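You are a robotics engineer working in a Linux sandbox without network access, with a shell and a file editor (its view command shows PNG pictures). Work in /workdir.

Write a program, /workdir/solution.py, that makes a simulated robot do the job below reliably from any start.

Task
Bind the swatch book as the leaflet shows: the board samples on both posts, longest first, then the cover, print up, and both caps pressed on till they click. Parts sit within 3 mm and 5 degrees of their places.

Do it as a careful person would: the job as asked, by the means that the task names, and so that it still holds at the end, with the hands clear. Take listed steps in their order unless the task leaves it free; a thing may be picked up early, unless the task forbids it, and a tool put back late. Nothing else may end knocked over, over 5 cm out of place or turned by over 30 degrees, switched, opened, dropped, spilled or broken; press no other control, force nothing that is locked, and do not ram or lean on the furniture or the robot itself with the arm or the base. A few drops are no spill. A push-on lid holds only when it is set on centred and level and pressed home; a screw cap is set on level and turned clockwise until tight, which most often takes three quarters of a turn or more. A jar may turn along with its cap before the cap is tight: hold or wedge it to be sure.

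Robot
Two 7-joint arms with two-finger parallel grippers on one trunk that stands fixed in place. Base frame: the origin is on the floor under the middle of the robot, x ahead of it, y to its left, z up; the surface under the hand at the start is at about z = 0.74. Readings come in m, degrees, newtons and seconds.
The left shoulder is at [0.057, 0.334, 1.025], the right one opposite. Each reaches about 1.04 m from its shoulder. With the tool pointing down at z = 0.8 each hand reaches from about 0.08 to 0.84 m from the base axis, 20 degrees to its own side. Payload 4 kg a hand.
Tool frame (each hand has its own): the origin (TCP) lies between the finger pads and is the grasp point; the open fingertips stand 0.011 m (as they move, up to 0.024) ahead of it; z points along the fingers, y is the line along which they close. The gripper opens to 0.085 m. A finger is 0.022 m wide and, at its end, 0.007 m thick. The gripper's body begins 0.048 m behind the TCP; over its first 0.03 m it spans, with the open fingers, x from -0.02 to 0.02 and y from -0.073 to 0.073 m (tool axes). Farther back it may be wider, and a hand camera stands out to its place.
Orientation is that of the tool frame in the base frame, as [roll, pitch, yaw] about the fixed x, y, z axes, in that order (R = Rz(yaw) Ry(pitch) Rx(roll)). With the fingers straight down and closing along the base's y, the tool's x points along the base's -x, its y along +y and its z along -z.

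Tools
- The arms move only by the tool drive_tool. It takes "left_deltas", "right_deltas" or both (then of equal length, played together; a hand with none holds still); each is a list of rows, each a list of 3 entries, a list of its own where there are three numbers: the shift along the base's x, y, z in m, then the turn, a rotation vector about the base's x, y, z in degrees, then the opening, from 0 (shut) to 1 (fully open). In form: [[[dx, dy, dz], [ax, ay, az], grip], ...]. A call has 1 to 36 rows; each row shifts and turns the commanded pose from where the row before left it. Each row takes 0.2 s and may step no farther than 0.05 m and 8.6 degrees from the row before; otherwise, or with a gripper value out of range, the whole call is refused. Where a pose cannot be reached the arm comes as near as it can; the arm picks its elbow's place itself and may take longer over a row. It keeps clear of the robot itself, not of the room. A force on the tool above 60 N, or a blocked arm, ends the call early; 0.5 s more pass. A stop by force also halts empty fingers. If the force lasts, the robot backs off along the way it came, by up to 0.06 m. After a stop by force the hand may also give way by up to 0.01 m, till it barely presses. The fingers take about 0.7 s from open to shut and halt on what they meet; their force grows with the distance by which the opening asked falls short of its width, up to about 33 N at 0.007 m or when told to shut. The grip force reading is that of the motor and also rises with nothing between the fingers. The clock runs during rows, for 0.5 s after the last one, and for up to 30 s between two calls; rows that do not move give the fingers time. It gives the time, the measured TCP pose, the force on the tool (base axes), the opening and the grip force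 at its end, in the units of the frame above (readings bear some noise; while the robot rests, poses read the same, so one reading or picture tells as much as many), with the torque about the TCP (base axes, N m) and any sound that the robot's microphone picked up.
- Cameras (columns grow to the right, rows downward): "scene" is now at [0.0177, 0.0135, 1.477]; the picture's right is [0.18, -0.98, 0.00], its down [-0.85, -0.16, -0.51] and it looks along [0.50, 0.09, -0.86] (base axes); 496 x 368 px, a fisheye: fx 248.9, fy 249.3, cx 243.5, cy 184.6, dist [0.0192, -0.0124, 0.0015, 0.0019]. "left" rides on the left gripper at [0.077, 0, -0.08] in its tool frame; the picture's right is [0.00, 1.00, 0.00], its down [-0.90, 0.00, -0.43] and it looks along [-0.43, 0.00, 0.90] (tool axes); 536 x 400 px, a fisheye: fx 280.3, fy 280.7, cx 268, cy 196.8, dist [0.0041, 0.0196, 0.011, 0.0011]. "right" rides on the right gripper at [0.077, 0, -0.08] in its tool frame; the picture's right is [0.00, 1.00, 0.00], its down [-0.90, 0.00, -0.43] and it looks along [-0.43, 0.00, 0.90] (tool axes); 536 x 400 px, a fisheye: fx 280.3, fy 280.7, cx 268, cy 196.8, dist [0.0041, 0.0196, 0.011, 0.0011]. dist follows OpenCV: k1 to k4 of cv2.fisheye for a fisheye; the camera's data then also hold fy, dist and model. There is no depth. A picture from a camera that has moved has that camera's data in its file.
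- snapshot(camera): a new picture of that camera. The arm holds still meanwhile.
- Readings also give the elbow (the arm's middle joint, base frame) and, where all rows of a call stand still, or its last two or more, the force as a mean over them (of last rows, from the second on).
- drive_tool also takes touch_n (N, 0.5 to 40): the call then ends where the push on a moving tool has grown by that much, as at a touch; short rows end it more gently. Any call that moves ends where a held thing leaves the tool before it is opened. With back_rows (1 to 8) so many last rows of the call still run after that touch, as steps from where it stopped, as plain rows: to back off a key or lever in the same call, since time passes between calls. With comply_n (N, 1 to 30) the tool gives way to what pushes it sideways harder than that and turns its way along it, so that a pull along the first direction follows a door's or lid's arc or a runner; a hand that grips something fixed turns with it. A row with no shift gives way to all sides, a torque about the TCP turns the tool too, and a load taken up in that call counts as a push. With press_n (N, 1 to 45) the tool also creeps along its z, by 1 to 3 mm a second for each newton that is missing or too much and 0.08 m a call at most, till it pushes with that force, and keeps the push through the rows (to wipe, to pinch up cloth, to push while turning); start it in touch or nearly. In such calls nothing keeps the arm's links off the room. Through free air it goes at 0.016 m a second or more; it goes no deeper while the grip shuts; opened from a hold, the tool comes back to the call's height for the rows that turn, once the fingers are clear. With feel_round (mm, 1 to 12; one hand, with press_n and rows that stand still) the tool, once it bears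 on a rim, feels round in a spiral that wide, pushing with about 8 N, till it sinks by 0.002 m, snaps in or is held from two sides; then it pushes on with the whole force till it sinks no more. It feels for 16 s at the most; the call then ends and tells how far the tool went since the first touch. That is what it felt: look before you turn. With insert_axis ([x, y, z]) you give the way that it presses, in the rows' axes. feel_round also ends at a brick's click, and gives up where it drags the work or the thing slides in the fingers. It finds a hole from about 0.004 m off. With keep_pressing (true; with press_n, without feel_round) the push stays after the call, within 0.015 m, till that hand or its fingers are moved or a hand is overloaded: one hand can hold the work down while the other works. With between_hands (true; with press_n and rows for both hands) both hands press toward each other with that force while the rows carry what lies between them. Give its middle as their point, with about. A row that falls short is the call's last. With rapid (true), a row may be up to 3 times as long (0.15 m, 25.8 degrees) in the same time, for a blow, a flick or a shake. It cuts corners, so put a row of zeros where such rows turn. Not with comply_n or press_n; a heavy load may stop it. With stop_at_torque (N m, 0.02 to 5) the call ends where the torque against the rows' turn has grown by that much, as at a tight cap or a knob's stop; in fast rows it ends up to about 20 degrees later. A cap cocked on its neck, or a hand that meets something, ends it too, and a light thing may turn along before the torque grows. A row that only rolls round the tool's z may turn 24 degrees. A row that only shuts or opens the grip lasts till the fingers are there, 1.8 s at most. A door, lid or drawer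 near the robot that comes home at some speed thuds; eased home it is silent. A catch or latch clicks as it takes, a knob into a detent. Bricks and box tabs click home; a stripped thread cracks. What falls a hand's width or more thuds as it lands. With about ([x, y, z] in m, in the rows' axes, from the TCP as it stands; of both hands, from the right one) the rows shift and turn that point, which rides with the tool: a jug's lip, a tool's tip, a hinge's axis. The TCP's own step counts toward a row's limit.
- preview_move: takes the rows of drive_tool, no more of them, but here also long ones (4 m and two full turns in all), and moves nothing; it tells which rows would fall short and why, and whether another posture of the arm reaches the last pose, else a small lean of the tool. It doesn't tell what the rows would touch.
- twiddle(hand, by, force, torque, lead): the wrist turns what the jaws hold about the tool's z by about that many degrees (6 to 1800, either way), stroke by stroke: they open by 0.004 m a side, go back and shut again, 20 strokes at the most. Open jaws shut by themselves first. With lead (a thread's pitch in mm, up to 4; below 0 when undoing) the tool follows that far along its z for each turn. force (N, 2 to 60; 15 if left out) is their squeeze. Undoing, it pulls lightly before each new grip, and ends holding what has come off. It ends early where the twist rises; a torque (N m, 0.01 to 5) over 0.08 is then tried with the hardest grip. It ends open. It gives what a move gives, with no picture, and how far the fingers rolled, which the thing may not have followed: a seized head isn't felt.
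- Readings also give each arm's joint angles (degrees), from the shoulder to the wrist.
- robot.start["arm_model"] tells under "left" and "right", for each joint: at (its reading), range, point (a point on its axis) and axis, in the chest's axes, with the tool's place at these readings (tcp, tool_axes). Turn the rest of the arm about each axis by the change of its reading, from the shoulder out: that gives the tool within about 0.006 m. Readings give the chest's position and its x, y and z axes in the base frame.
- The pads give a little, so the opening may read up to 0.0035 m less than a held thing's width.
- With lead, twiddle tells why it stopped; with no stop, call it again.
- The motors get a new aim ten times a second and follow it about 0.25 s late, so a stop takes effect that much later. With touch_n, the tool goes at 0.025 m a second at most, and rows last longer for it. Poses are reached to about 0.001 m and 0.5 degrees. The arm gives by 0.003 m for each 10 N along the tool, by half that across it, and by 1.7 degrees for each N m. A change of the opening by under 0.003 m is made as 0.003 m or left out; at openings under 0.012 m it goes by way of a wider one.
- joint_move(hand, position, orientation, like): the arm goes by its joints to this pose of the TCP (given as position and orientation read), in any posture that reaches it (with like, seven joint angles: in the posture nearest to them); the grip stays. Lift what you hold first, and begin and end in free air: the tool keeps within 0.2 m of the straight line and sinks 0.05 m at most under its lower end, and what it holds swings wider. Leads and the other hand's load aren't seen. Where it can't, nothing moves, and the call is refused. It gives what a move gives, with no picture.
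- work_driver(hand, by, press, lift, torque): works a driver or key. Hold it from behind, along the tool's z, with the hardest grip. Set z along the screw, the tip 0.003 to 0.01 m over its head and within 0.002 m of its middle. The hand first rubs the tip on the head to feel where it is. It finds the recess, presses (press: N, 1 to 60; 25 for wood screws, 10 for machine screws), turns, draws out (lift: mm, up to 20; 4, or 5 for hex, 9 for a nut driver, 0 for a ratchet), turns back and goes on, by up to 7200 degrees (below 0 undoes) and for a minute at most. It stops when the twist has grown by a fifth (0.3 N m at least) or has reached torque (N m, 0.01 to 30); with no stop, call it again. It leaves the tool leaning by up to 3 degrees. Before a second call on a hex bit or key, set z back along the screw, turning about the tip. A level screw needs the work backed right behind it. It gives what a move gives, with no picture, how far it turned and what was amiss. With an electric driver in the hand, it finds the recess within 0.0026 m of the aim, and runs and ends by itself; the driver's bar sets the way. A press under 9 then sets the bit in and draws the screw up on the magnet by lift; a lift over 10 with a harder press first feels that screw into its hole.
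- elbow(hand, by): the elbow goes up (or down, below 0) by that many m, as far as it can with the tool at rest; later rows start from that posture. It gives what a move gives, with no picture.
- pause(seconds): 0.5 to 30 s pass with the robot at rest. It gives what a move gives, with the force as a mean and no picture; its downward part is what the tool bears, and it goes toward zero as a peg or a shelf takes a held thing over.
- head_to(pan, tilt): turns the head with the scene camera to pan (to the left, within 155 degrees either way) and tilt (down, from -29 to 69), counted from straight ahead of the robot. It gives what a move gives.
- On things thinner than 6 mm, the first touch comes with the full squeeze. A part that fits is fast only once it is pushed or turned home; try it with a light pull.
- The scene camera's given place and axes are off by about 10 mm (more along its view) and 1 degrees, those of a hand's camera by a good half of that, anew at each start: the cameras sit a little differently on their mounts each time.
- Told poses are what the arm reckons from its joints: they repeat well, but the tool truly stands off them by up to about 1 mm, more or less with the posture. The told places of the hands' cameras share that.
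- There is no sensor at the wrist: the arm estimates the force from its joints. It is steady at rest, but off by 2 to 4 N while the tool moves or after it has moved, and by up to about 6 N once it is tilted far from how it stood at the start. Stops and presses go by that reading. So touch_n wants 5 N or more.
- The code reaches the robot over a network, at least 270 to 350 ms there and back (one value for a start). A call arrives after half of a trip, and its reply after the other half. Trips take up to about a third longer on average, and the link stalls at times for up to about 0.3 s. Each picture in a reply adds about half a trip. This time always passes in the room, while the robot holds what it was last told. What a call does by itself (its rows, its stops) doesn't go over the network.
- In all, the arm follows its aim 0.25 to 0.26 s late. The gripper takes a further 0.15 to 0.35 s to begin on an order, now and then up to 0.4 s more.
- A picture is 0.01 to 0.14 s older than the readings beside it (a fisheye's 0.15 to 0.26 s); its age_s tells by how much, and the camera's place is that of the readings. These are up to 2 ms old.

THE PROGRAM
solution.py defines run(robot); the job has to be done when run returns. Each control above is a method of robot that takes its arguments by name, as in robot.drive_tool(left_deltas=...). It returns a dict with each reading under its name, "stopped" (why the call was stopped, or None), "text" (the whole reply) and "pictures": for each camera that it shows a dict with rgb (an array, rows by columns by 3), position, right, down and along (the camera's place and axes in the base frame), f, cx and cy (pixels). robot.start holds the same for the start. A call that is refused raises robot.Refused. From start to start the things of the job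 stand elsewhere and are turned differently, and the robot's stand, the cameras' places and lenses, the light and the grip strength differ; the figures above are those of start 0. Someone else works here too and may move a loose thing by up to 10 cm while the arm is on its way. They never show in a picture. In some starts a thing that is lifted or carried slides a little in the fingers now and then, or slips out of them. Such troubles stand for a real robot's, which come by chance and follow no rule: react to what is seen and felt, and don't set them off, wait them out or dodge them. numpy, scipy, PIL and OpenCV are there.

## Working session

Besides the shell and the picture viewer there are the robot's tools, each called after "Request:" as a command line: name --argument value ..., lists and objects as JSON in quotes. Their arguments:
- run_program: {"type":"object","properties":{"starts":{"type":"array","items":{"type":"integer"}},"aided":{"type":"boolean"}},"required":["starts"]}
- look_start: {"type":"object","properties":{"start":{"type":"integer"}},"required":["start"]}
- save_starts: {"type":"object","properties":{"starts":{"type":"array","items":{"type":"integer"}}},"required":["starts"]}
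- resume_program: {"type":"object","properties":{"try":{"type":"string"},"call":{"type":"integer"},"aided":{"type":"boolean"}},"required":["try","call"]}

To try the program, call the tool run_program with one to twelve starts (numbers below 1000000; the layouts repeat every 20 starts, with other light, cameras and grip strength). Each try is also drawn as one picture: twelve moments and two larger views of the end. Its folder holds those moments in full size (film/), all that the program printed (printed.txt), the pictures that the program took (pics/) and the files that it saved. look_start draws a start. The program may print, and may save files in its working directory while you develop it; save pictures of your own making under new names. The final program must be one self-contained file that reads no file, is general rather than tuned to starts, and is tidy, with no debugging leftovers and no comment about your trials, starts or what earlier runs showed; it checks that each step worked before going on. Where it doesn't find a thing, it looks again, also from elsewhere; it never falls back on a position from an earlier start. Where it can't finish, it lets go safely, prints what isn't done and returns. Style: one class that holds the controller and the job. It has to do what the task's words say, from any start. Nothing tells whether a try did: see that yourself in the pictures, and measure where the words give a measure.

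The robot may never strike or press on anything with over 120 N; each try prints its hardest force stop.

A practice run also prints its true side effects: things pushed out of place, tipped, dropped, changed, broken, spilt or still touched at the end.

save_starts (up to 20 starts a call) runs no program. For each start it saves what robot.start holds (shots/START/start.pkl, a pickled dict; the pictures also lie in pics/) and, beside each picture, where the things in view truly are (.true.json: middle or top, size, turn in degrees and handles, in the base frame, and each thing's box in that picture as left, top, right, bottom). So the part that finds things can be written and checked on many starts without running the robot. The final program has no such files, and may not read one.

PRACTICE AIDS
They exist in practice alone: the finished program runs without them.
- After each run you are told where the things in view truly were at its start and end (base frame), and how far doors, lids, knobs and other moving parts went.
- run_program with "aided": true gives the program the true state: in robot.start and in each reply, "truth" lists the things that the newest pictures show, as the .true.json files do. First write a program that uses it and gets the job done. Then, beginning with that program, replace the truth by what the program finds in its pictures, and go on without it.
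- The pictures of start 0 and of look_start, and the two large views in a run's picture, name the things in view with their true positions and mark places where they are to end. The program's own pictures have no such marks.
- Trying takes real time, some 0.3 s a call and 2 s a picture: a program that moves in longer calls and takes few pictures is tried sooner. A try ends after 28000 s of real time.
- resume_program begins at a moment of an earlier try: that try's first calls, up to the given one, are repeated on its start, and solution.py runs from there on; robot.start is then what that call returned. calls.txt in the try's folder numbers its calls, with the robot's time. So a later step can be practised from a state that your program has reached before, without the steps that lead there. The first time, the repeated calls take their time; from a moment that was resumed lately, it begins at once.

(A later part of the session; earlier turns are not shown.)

View /workdir/dev/v/s50.png

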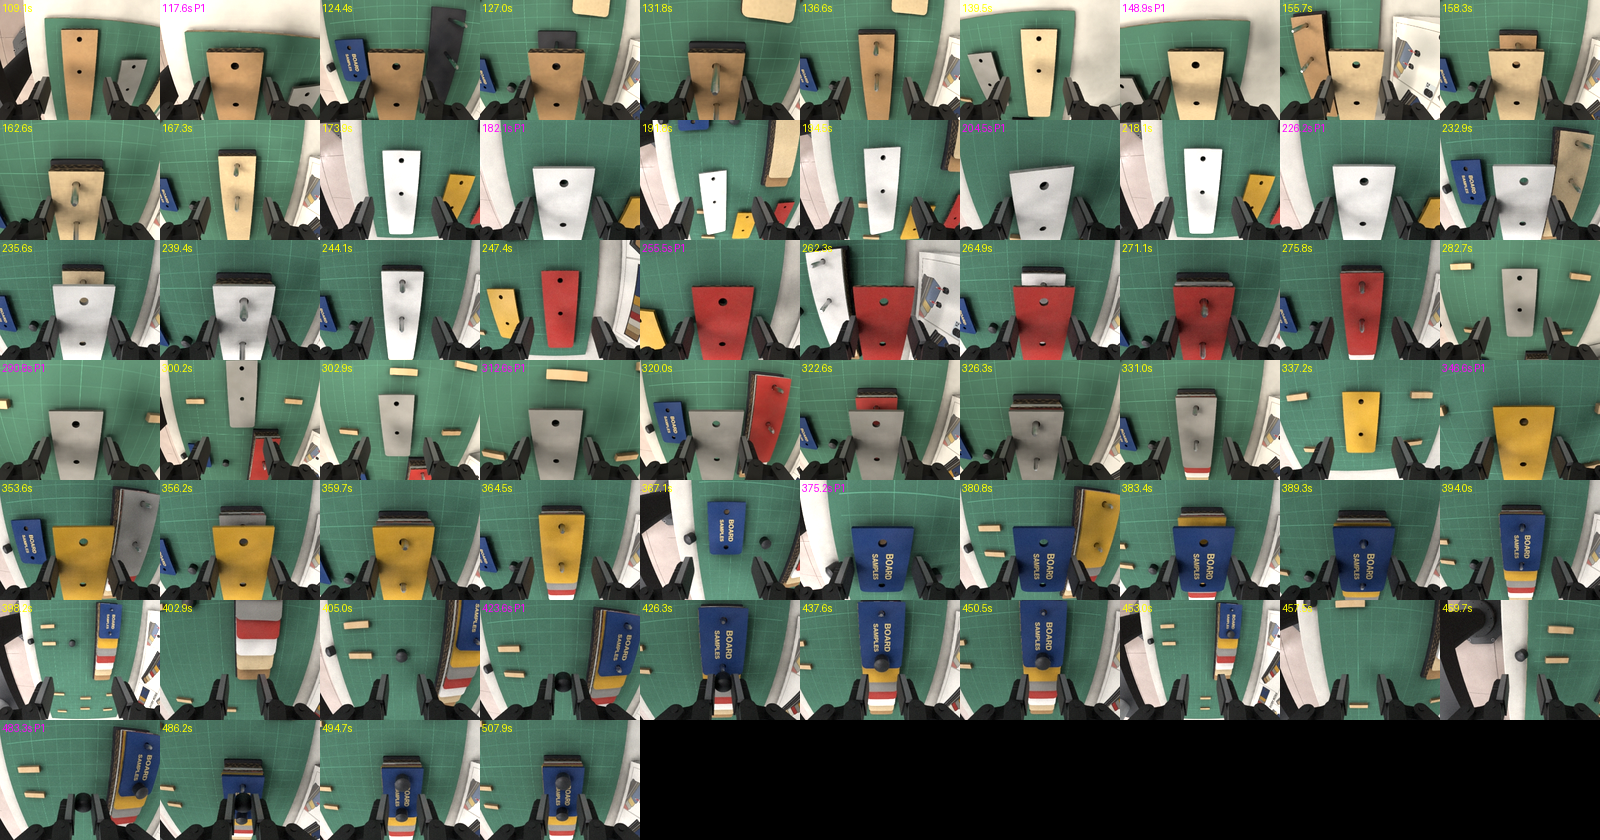

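View /workdir/dev/v/s51.png

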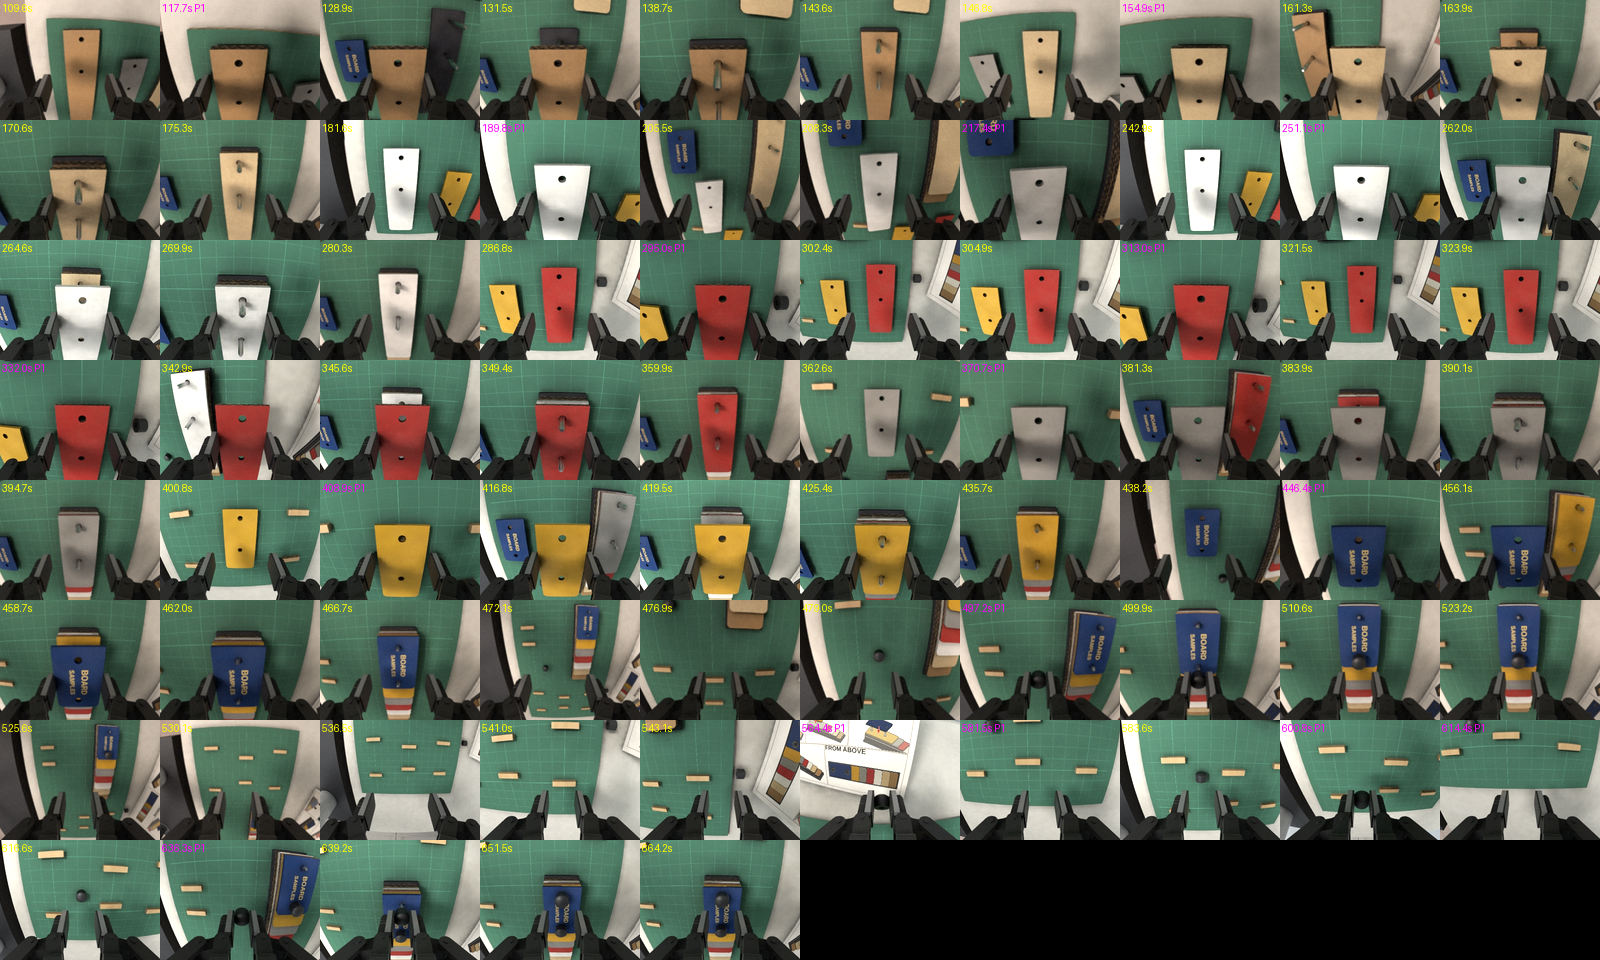

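View /workdir/dev/v/s52.png

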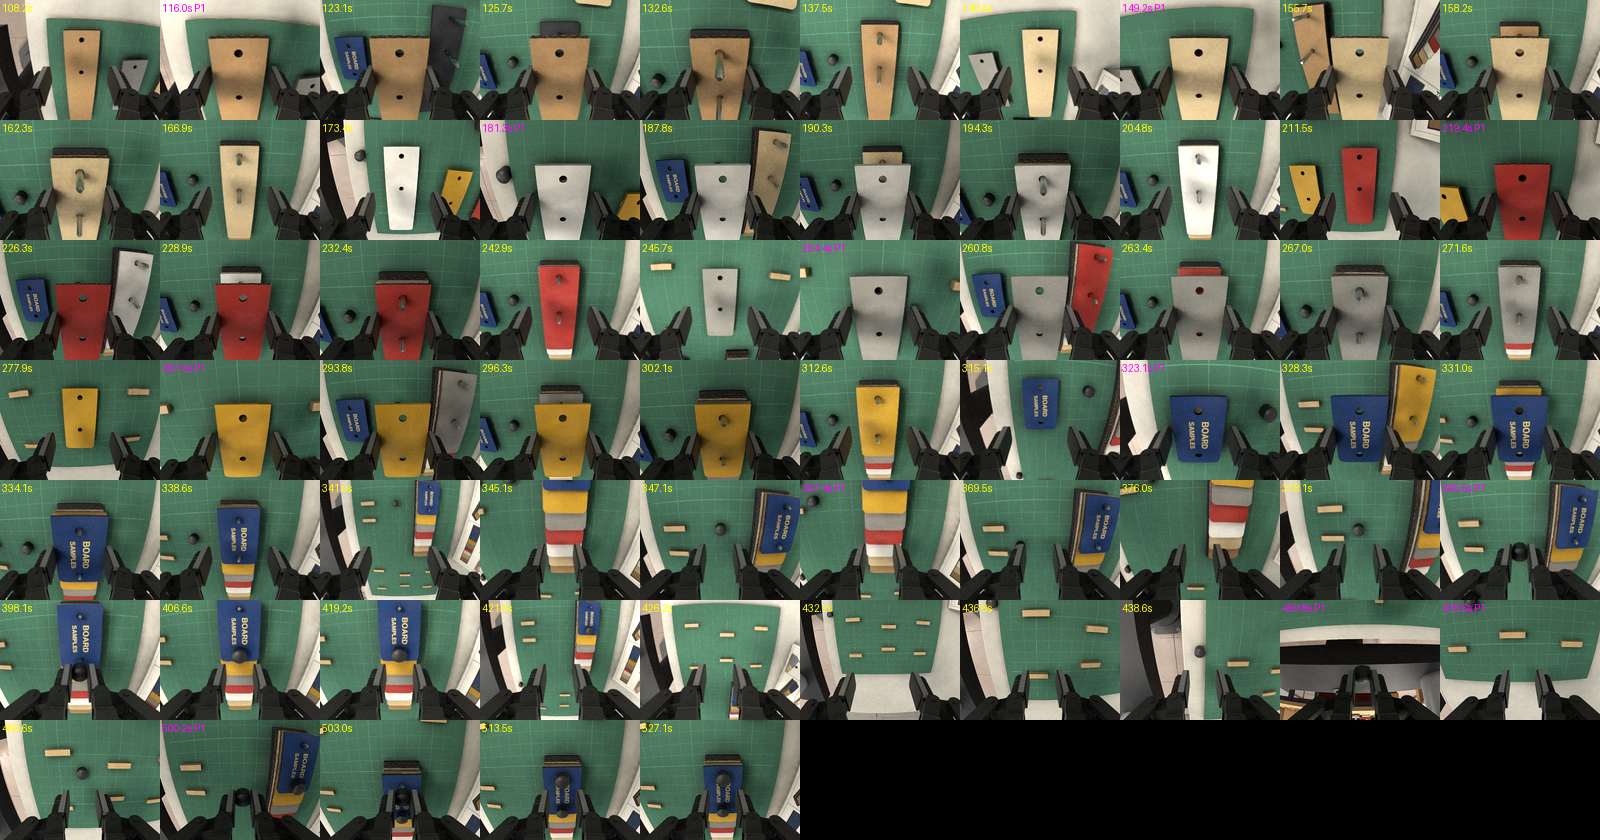

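View /workdir/dev/v/s55.png

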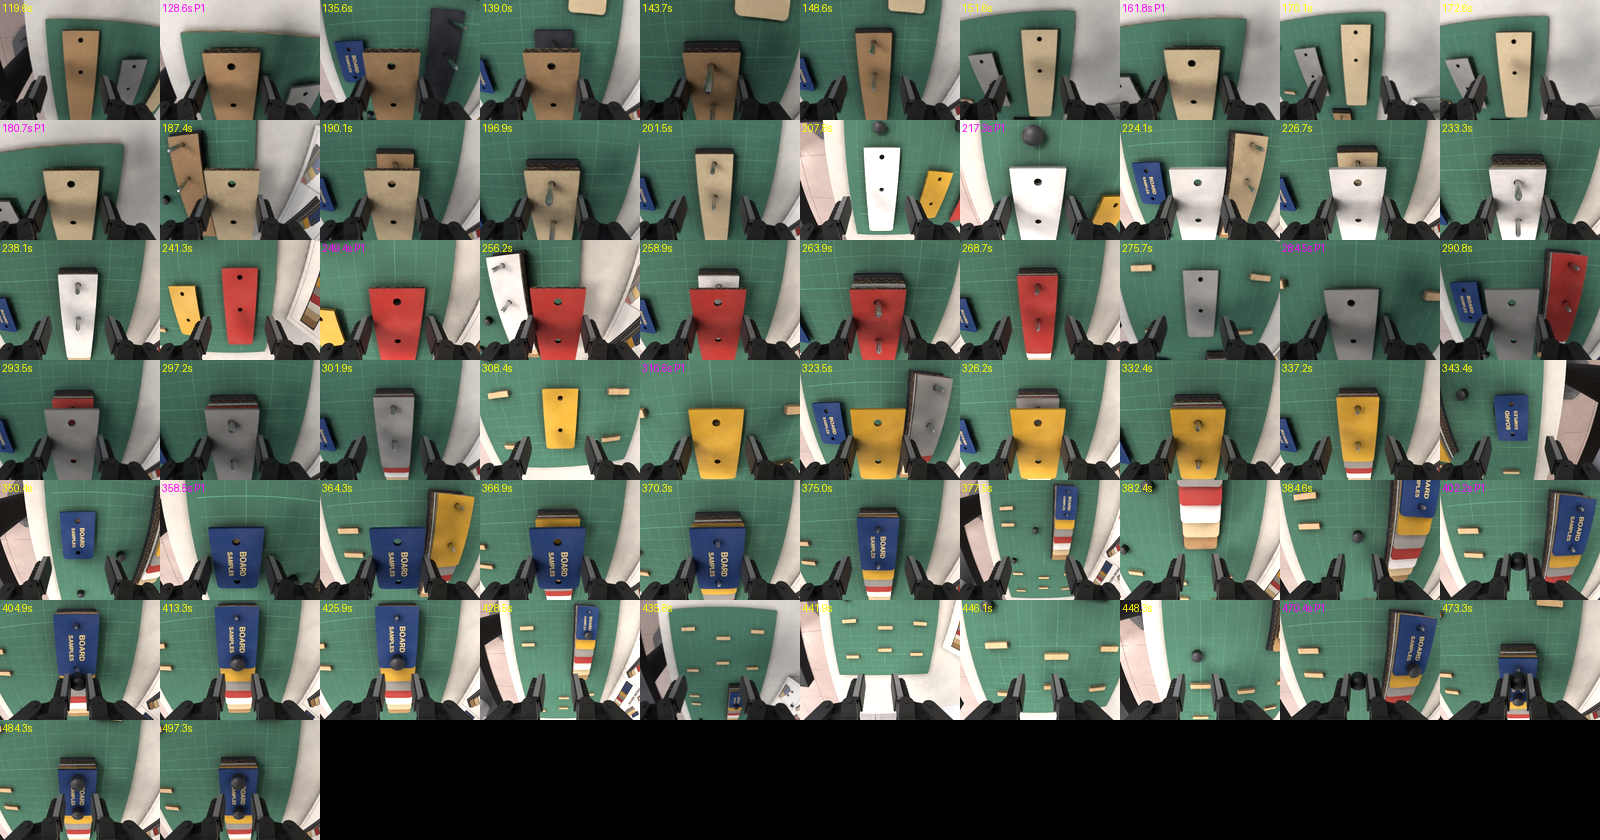

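View /workdir/dev/v/s56.png

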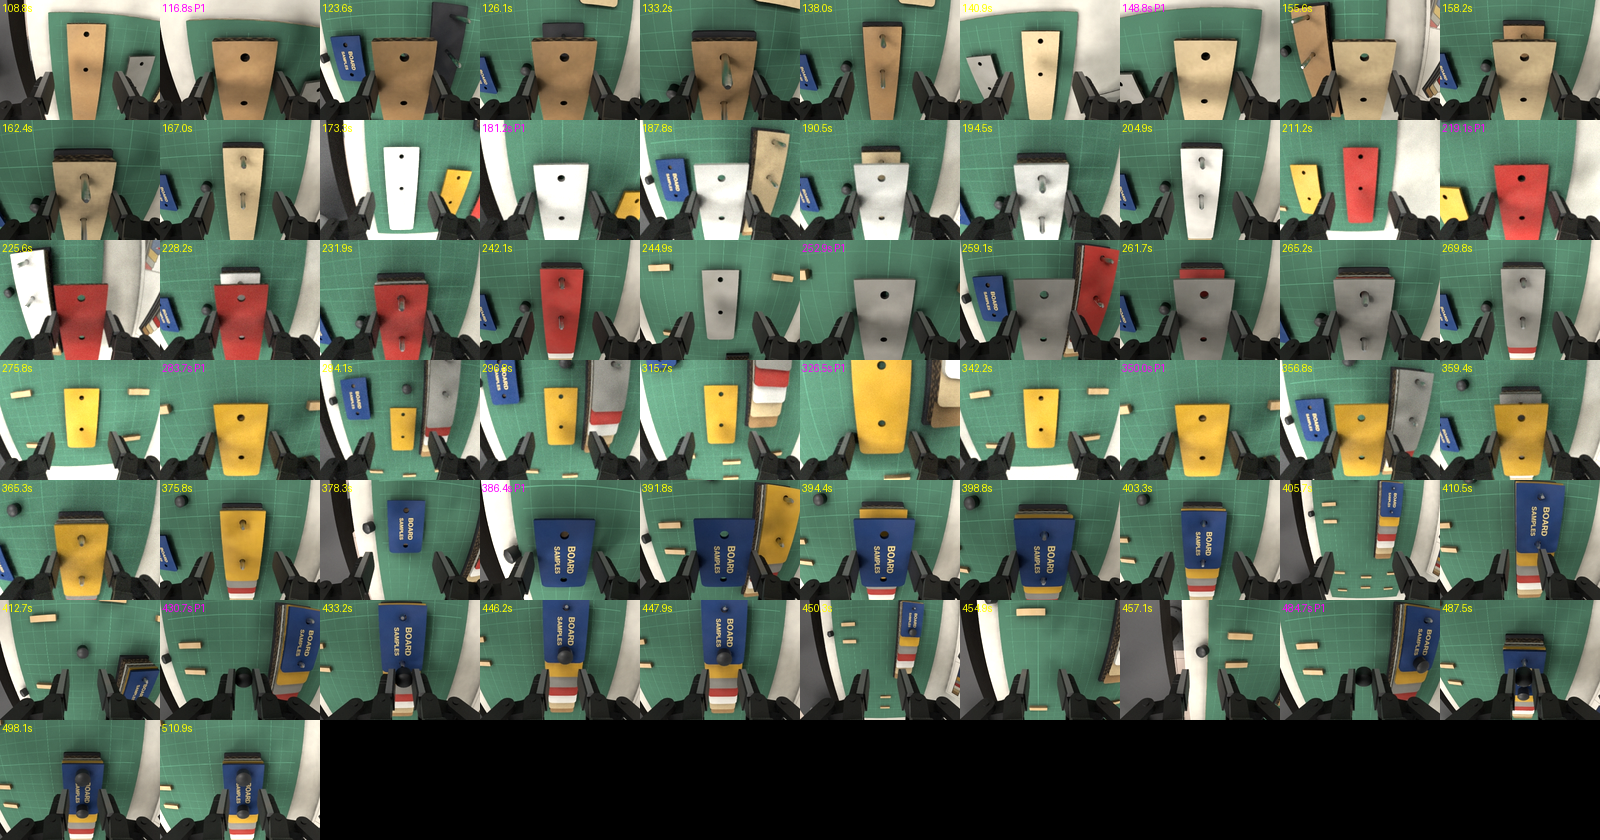

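View /workdir/dev/v/s57.png

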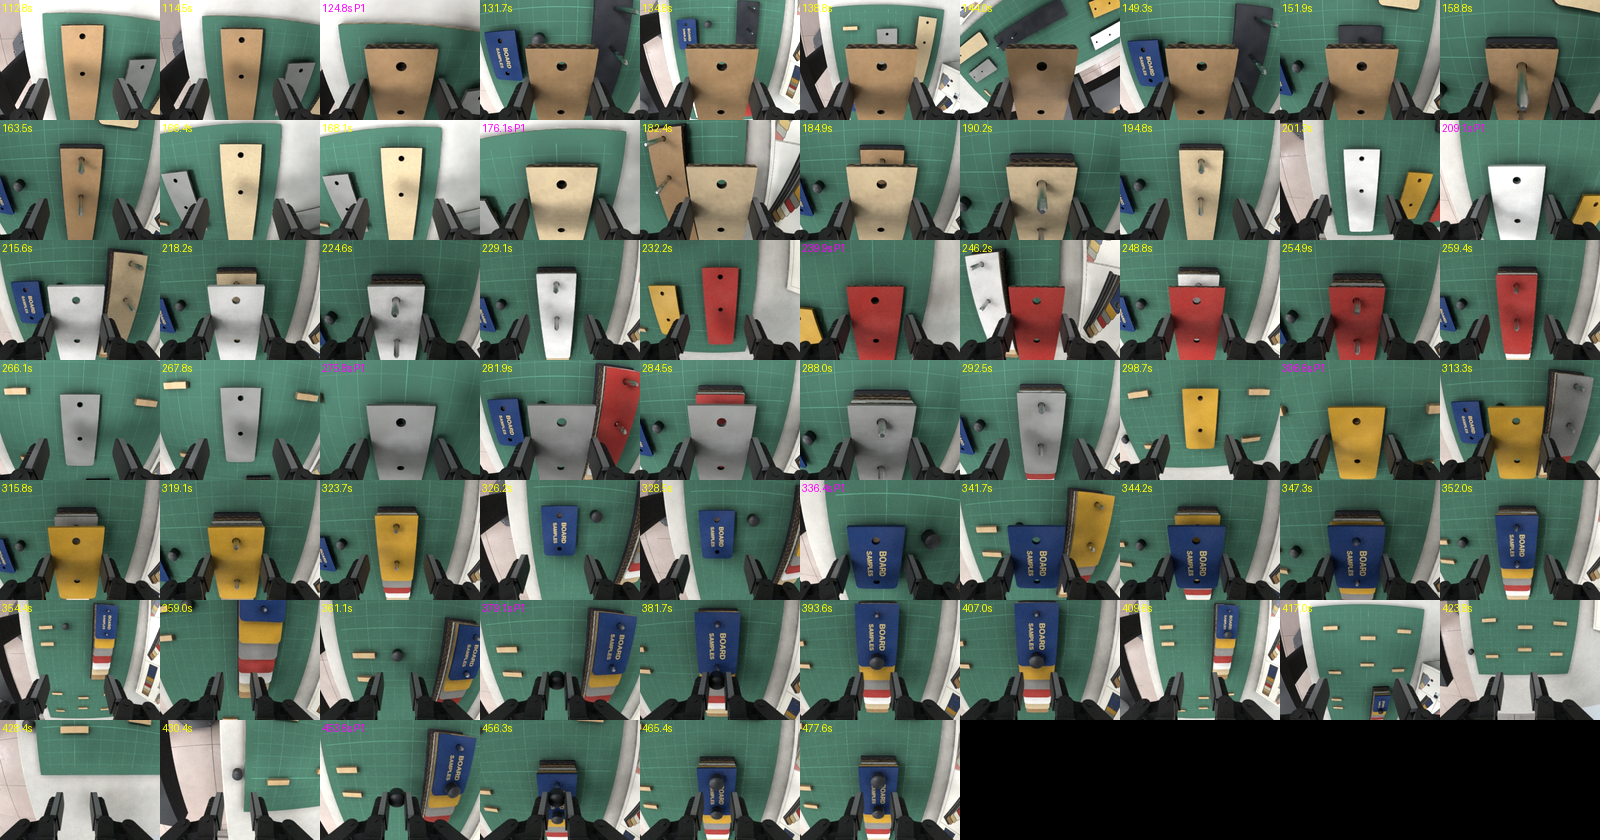

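View /workdir/dev/v/s58.png

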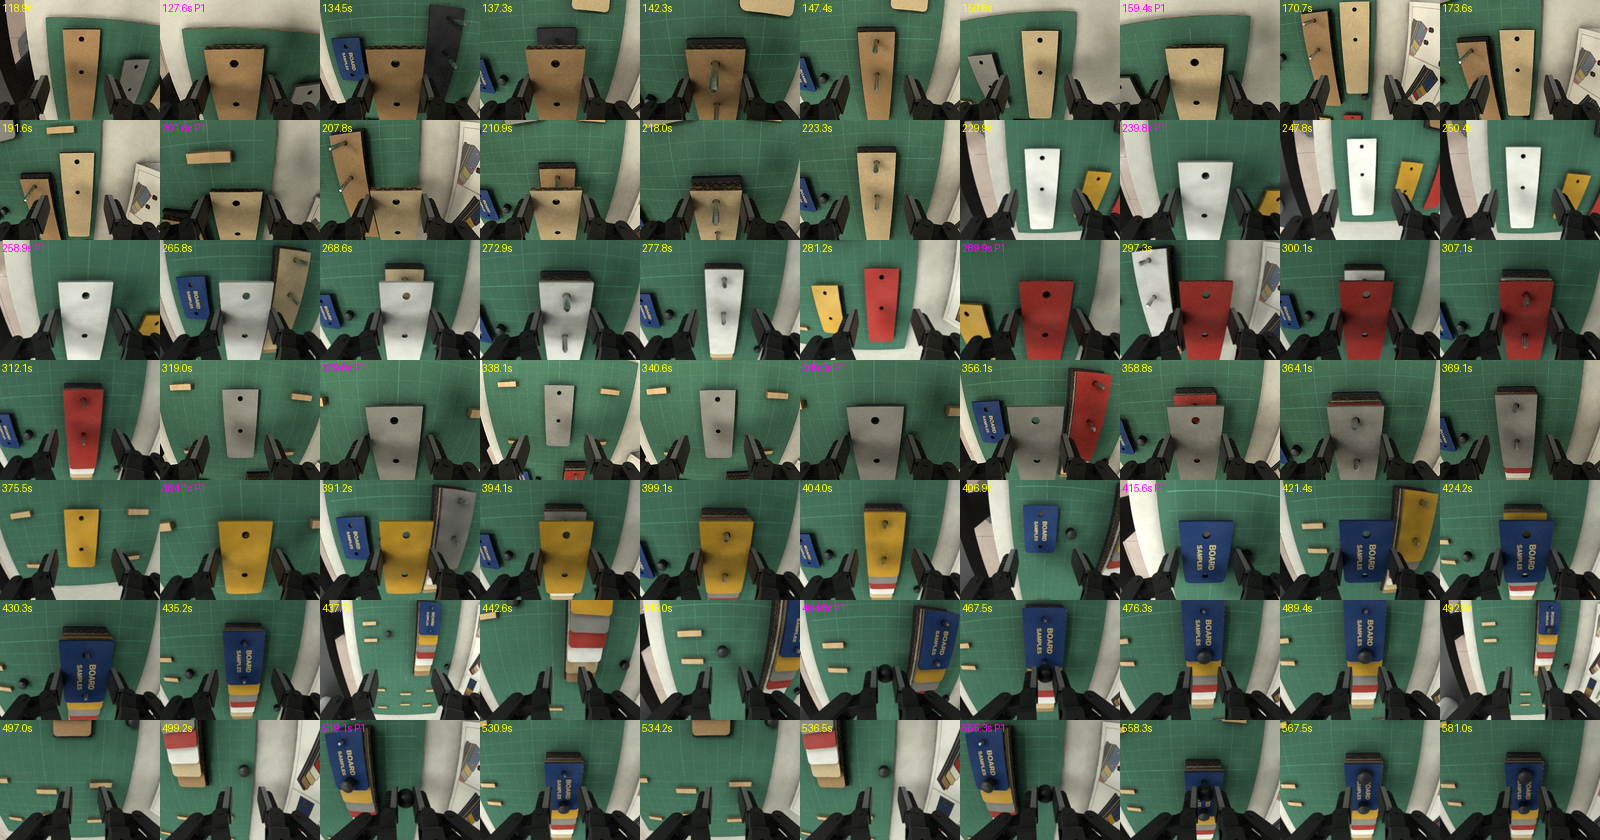

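View /workdir/dev/v/s64.png

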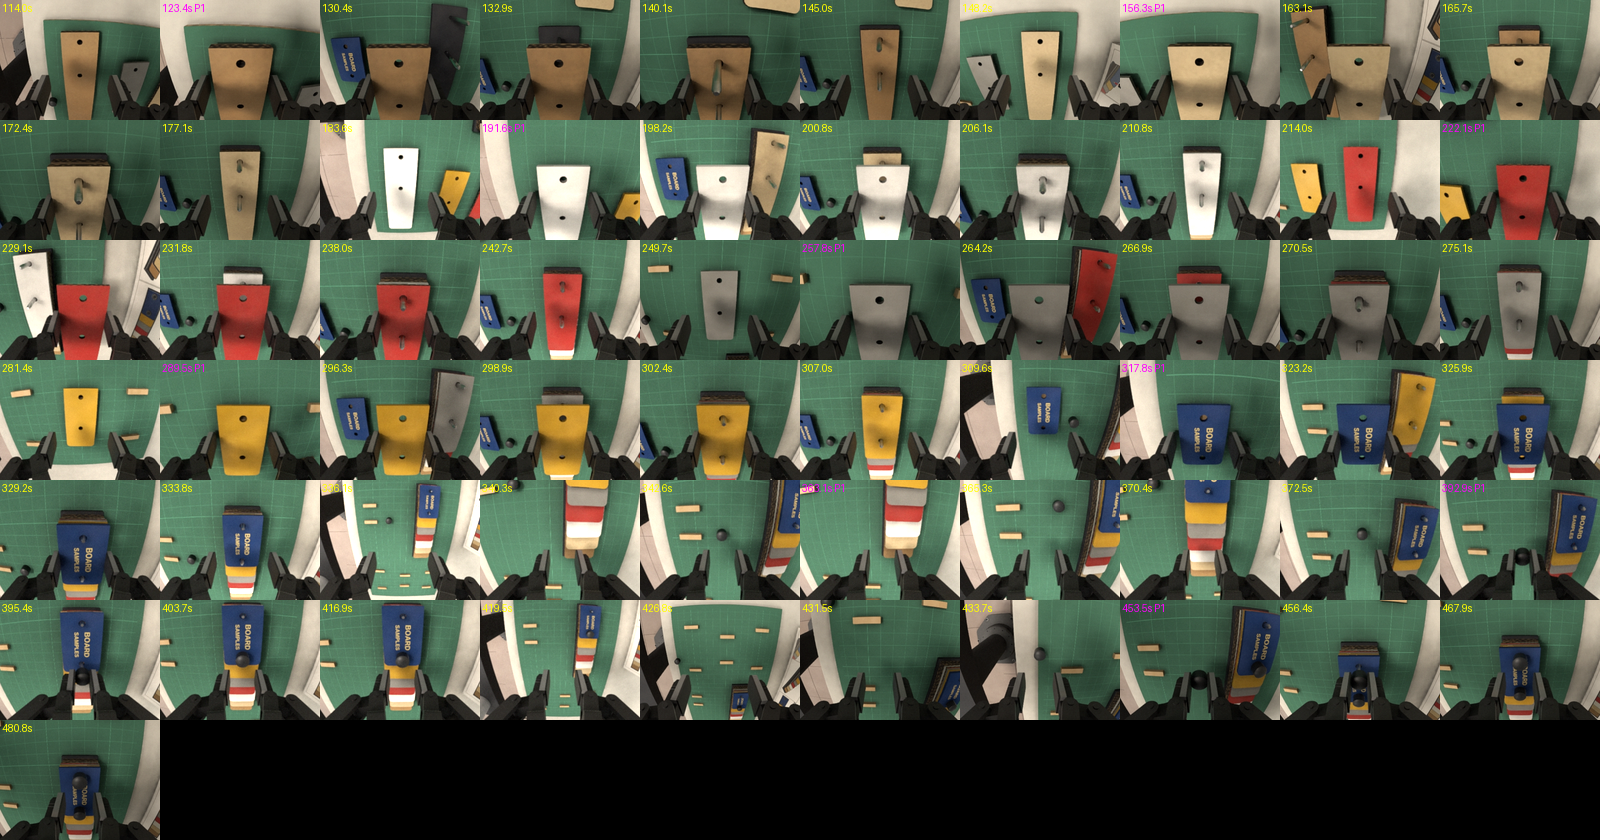

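View /workdir/dev/v/s66.png

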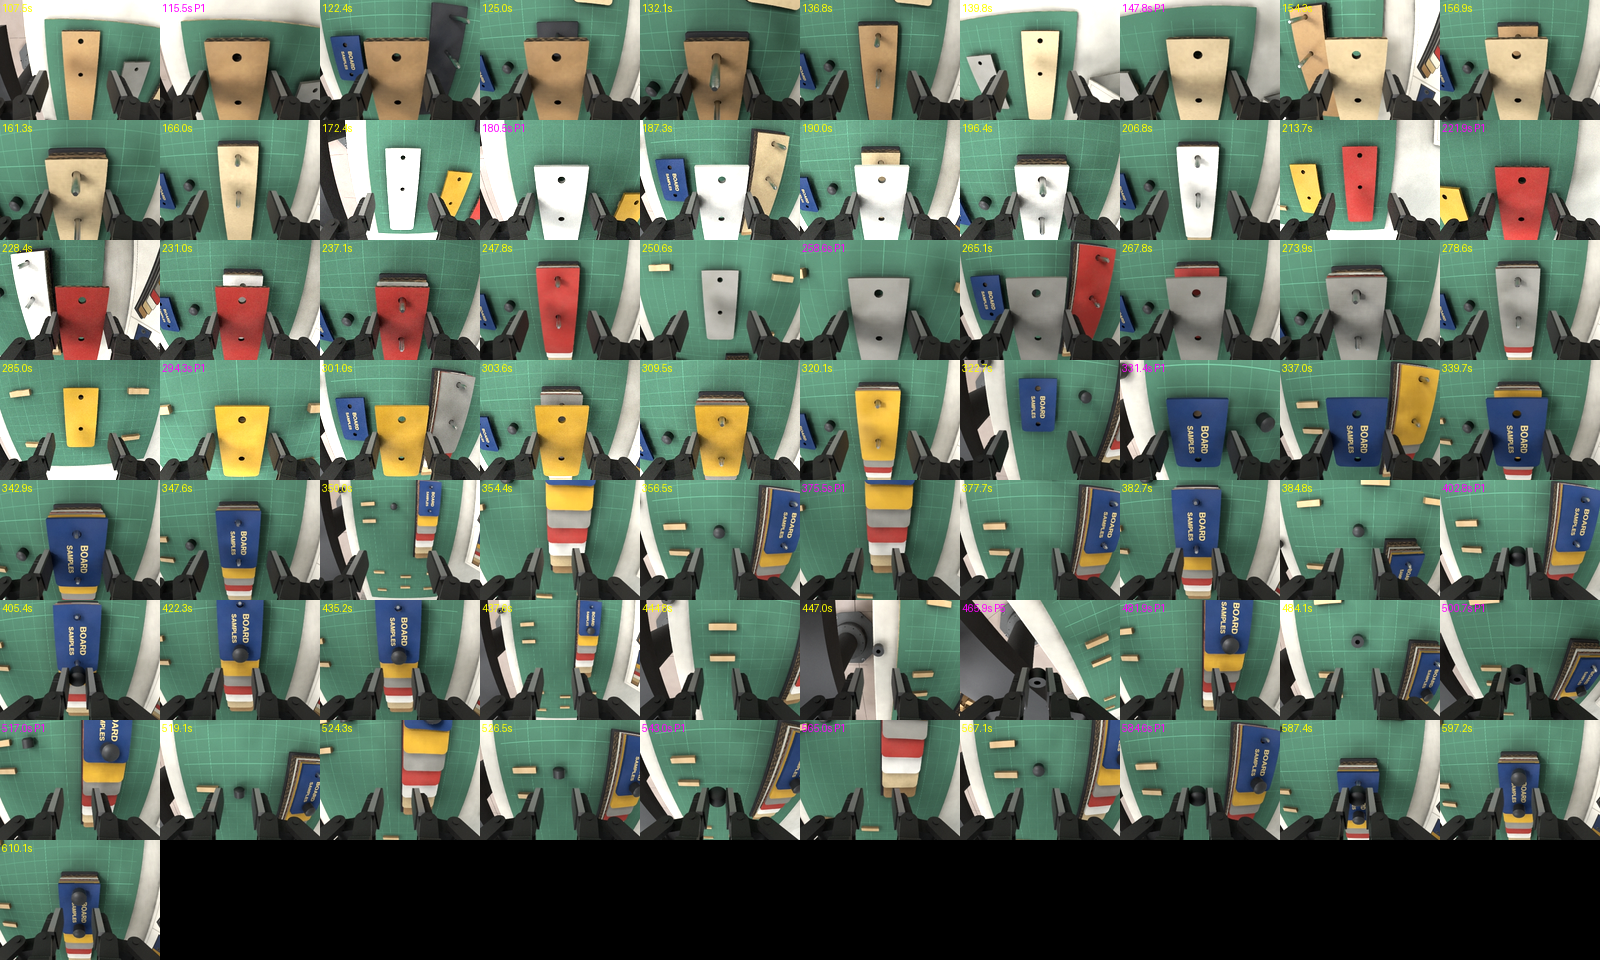

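View /workdir/dev/v/s59.png

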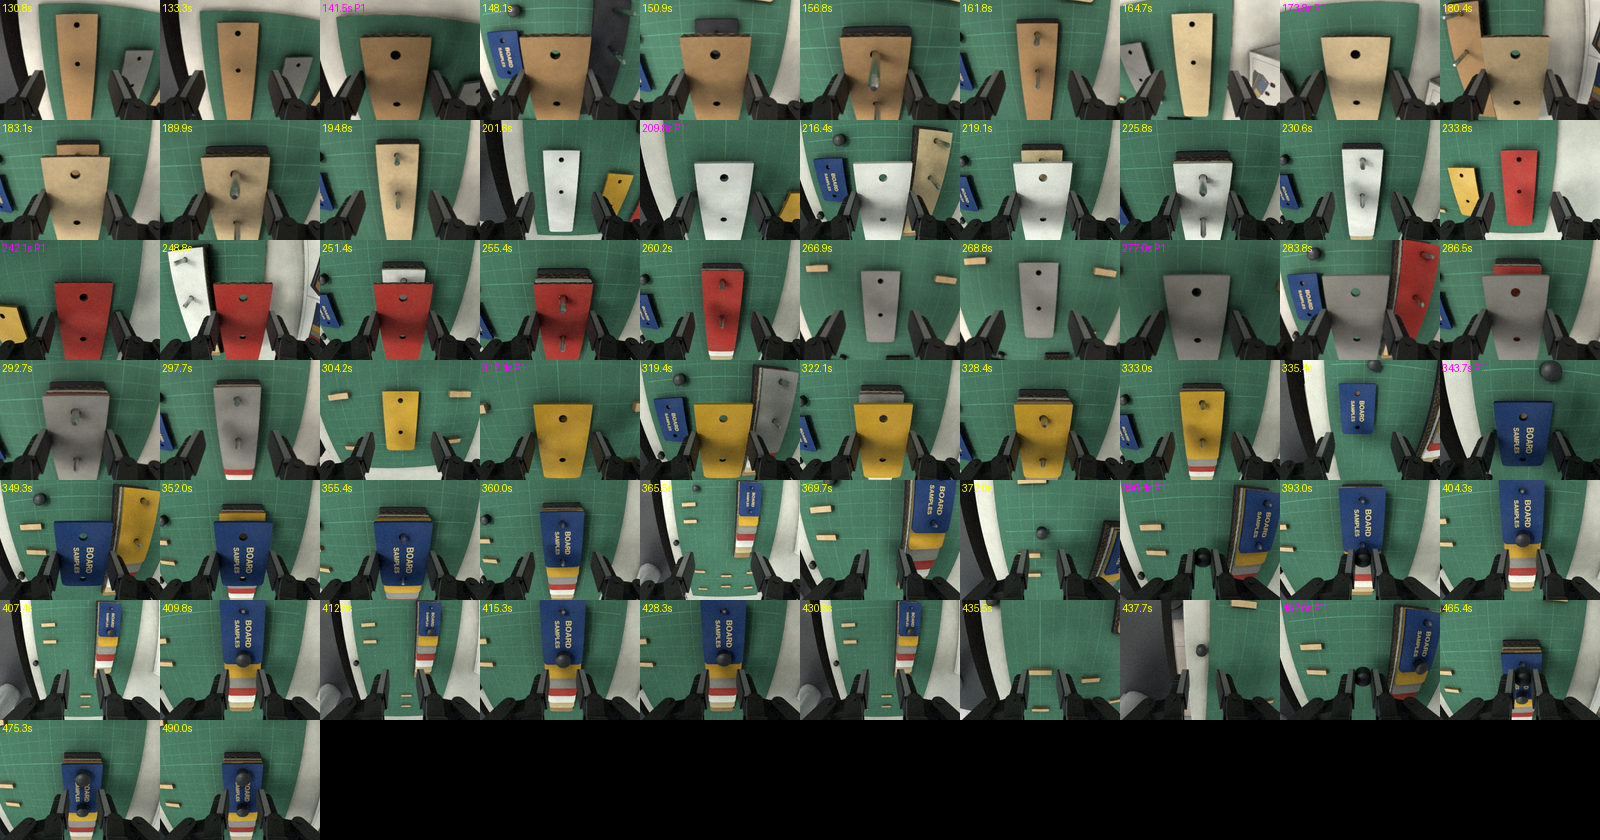

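View /workdir/dev/v/s61.png

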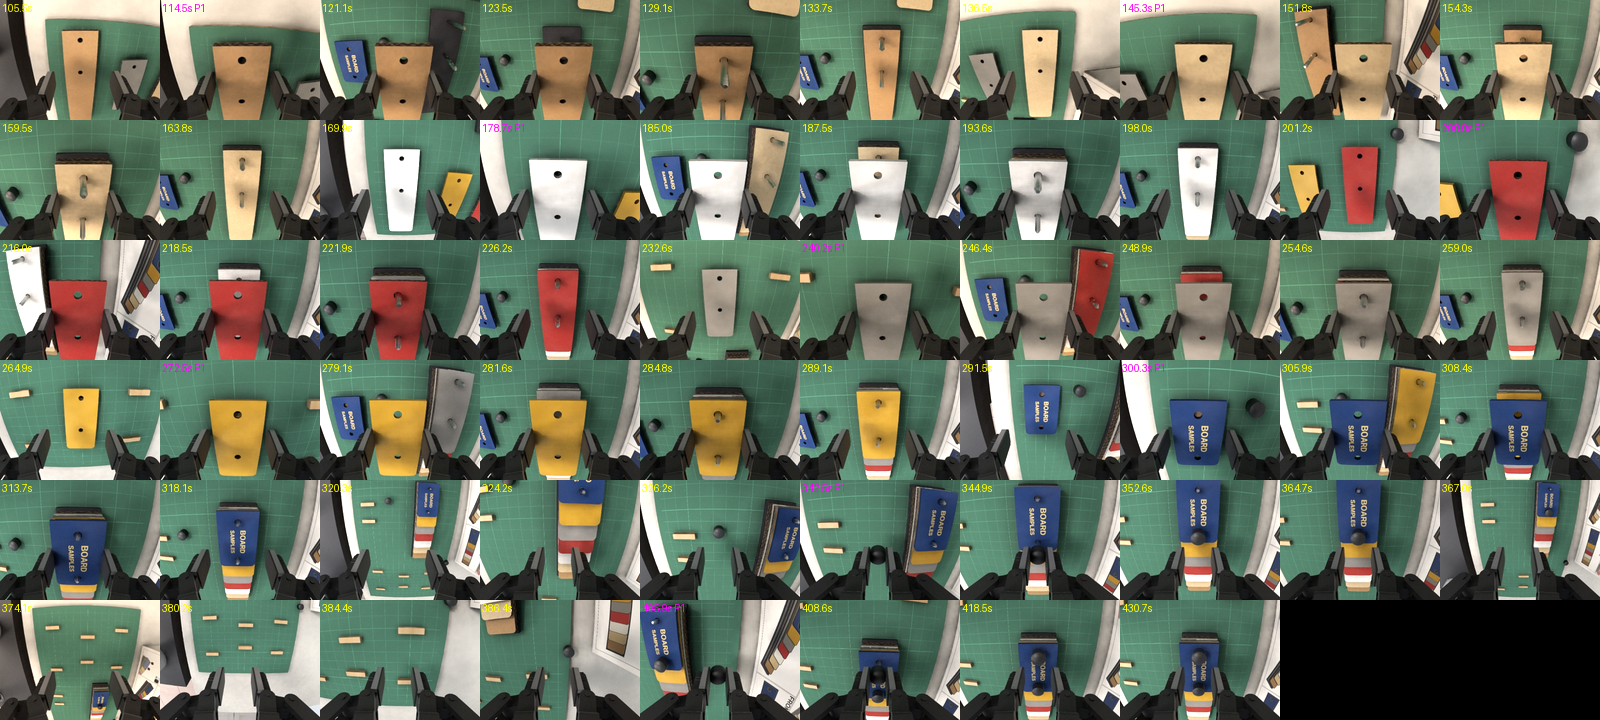

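```bash
cd /workdir && cat dev/mk.sh; cat dev/p3_dev.py; cat dev/fn.sh; sed -n '/^def refit/,/^def search(/p' dev/p1_vision.py; sed -n '/^def fit(/,/^def [a-z_]*(.*$/p' dev/p1_vision.py | head -90
```

```text
#!/bin/sh
# mk.sh final | dev [extra.py]
cd /workdir
if [ "$1" = final ]; then cat dev/p1_vision.py dev/p2_job.py > solution.py; else cat dev/p1_vision.py dev/p2_job.py dev/p3_dev.py $2 > solution.py; fi
python3 -c "import solution" && wc -l solution.py


# ======== development wrapper (not part of the final program)
import pickle, time, functools, traceback
np.set_printoptions(precision=1, suppress=True, linewidth=220)
_say = print; _out = []
def print(*a):
    _out.append(' '.join(map(str, a)))
    if _out[-1].startswith(('The swatch', 'Stopped', 'Traceback')): _say(_out[-1])
def _p(pose):
    return f"{np.round(pose[:3,3]*1e3,1).tolist()} h{heading(pose):.1f} l{lean(pose):.1f}"
class Proxy:
    def __init__(s, robot):
        s.r = robot; s.start = robot.start; s.Refused = robot.Refused; s.log = [('start', {}, robot.start)]; s.t = 0; s.b = None
    def hook(s, name, kw, plain): return plain(**kw)
    def __getattr__(s, name):
        def call(**kw):
            return s.hook(name, kw, plain)
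        def plain(**kw):
            try: out = getattr(s.r, name)(**kw)
            except s.Refused as e:
                print(f'  #{len(s.log)} {name} REFUSED {e}'); s.log.append((name, kw, str(e))); raise
            s.log.append((name, kw, out)); s.t = out.get('time', s.t)
            extra = [x[:170] for x in out.get('text', '').split('\n') if x and not x.startswith(('left_', 'right_', 'time', 'chest', 'head', 'left joints', 'right joints', 'taken', 'stops so far'))]
            if name in ('drive_tool', 'joint_move'):
                h = kw.get('hand') or ('left' if 'left_deltas' in kw else 'right')
                opts = {k: v for k, v in kw.items() if not k.endswith('deltas') and name == 'drive_tool'}
                print(f"  #{len(s.log)-1} t{s.t} {h[0]} {np.array(out[h+'_position'])*1e3} {np.array(out[h+'_orientation'])} F{np.array(out[h+'_wrist_force'])} gap {out[h+'_finger_gap']*1e3:.1f} J{[round(a) for a in out[h+'_joint angles']]}", opts or '', extra or '')
            else: print(f"  #{len(s.log)-1} {name}", kw if name != 'preview_move' else '', extra or '')
            return out
        return call
def _show(a):
    if isinstance(a, Part): return a.name
    if isinstance(a, np.ndarray) and a.shape == (4, 4): return _p(a)
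    if isinstance(a, np.ndarray): return str(a * 1e3)
    if isinstance(a, SimpleNamespace): return f"{_p(a.pose)} e{a.edges:.2f} r{a.rims:.2f} s{a.seen:.2f} m{a.miss:.2f}" if hasattr(a, 'miss') else 'view'
    if isinstance(a, (tuple, list)): return '(' + ', '.join(map(_show, a)) + ')'
    return str(a)
def _trace(name, enter=False):
    f = getattr(Binder, name)
    def g(self, *a, **k):
        if enter: print(f'> {name} {_show(a)}')
        r = f(self, *a, **k)
        x = ''
        if name == 'measure_hold' and self.held: x = _p(FINGERS_DOWN @ self.held.pose)
        if name in ('confirm_book', 'line_up'): x = _p(self.places[BACK])
        if name in ('calibrate_camera', 'survey'): x = _p(self.mat)
        if name == 'touch_mat': x = str({h: round(o * 1e3, 1) for h, o in self.offsets.items()})
        print(f'< {name} {_show(a)} = {_show(r)} {x}')
        return r
    setattr(Binder, name, g)
for _n in 'find confirm_book measure_hold touch_mat survey pick_board line_up on_posts caps_in inspect_cap pick_cap set_cap cap_on'.split(): _trace(_n)
for _n in 'swing_to_rest turn_cover_over push_clear bind seek put_back tamp turn_cap press_cap fit_cap_on calibrate_camera'.split(): _trace(_n, True)
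_cal = calibrate
def calibrate(S):
    e, ok = _cal(S); print(f'< calibrate n{len(S)} t{e[:3]*1e3} r{np.round(np.degrees(e[3:6]),2).tolist()} ok{ok:.3f}'); return e, ok
def run(robot):
    p = Proxy(robot)
    b = p.b = Binder(p)
    try: main(b)
    except Exception: print(traceback.format_exc())
    finally: pickle.dump((b.errors, b.mat, b.offsets), open('cal.pkl', 'wb')); pickle.dump(p.log, open('log.pkl', 'wb')); open('debug.txt', 'w').write('\n'.join(_out) + '\n')
def main(b): b.work()
show () 
{ 
    awk -v a="  #$2 " -v b="  #$3 " 'index($0,a)==1{p=1} p{print} index($0,b)==1{exit}' runs/$1/debug.txt | sed -E 's/ J\[[^]]*\]//' | cut -c1-${4:-200}
}
story () { awk '/^  #/{n=$1} /^(!!|> (bind|push_clear|put_back|tamp|seek|turn_cap|fit_cap)|< (pick_|line_up|set_cap|inspect_cap)|Stopped|The swatch|Trace)/{l=$0; gsub(/ sample/,"",l); sub(/\[.*=/,"=",l); sub(/= (True|False) .*/,"= &",l); print n, substr(l,1,40)}' runs/$1/debug.txt | sed -E 's/= = (True|False).*/\1/; s/\([a-z ]*\)? ?//; s/ ?, .*= (Tru|Fal).*/ \1/; s/ ?, \(.*//; s/, view\)//; s/pick_board/pick/; s/[<>] //' | tr '\n' ';'; echo; }
f () 
{ 
    show $1 $2 $3 ${4:-135} | grep -v "on_posts\|confirm_book\|snapshot\|preview" | sed -E 's/ sample//; s/t[0-9]+\.[0-9] //; s/ +/ /g'
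}
def refit(part, guess, view, blockers=(), askew=False):
    """Fit a board or the bare back near a guess; None unless it convinces. Two clear holes make up for a dim edge."""
    rise, tilt = (0.015, 12) if askew else (0.006, 0 if part is BACK else 2)
    found = fit(part, guess, [view], 0.008, rise, tilt, blockers)
    if part is COVER and print_sense(found.pose, view) == -1:
        found = fit(part, found.pose @ turn(z=180), [view], 0.002, rise / 3, tilt / 3, blockers)
    if found.edges < (0.6 if found.rims > 0.85 else 0.8) or found.seen < 0.3:
        return None
    if part in BOARDS and not looks_like(part, found.pose, view, blockers):
        return None
    if part in SAMPLES and hole_contrast(part, found.pose, view, blockers) < 0.1:
        return None
    return found


def search(part, view, middle, half, blockers=()):
def fit(part, guess, views, reach, rise=0.001, tilt=0.0, blockers=()):
    """Fit a part's pose to its edges in the views, each of which may be a little off on its own.

    reach is how far off the guess may be; rise and tilt (degrees) are how far its height and lean
    may give. Gives the pose, the share of the edges and of the rims in sight that agree with it,
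    the share of the outline that is in sight, and the mean miss in pixels.
    """
    def posed(values):
        return shift(*values[:3]) @ shift(*values[6:]) @ guess @ nudge([0, 0, 0, *values[3:6]])

    spread = np.r_[reach, reach, rise, np.radians([tilt, tilt]), 0 if part is CAP else reach / 0.04,
                   np.full(3 * len(views), 0.0005 if len(views) > 1 else 0)]
    values = np.zeros(len(spread))
    for width in [reach / 1.8 ** k for k in range(8) if reach / 1.8 ** k > 0.0008] + [0.0006]:
        blocks = []
        for index, view in enumerate(views):
            unknowns = np.r_[:6, 6 + 3 * index:9 + 3 * index]
            edges = find_edges(part, posed(values[unknowns]), view, width, blockers)
            if edges:
                blocks.append((edges, unknowns, lambda values, edges=edges: misfit(edges, posed(values))))
        values = adjust(blocks, values, spread, width)
    found = SimpleNamespace(pose=posed(values[:6]), edges=0.0, rims=0.0, seen=0.0, miss=9.0,
                            traces=[edges for edges, _, _ in blocks])
    if blocks:
        misses = np.concatenate([np.where(edges.found, abs(function(values[unknowns])) - 1.2 * edges.blur, 9)
                                 for edges, unknowns, function in blocks]).clip(0, 1.5)
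        on_rim = np.concatenate([edges.on_rim for edges in found.traces])
        found.edges = (misses[~on_rim] < 0.9).sum() / max((~on_rim).sum(), 1)
        found.rims = (misses[on_rim] < 0.9).sum() / max(on_rim.sum(), 16)
        found.seen, found.miss = max(edges.share for edges in found.traces), misses.mean()
    return found


def calibrate(sightings):
```

```bash
cd /workdir && sh dev/mk.sh dev
```

```text
1643 solution.py
```

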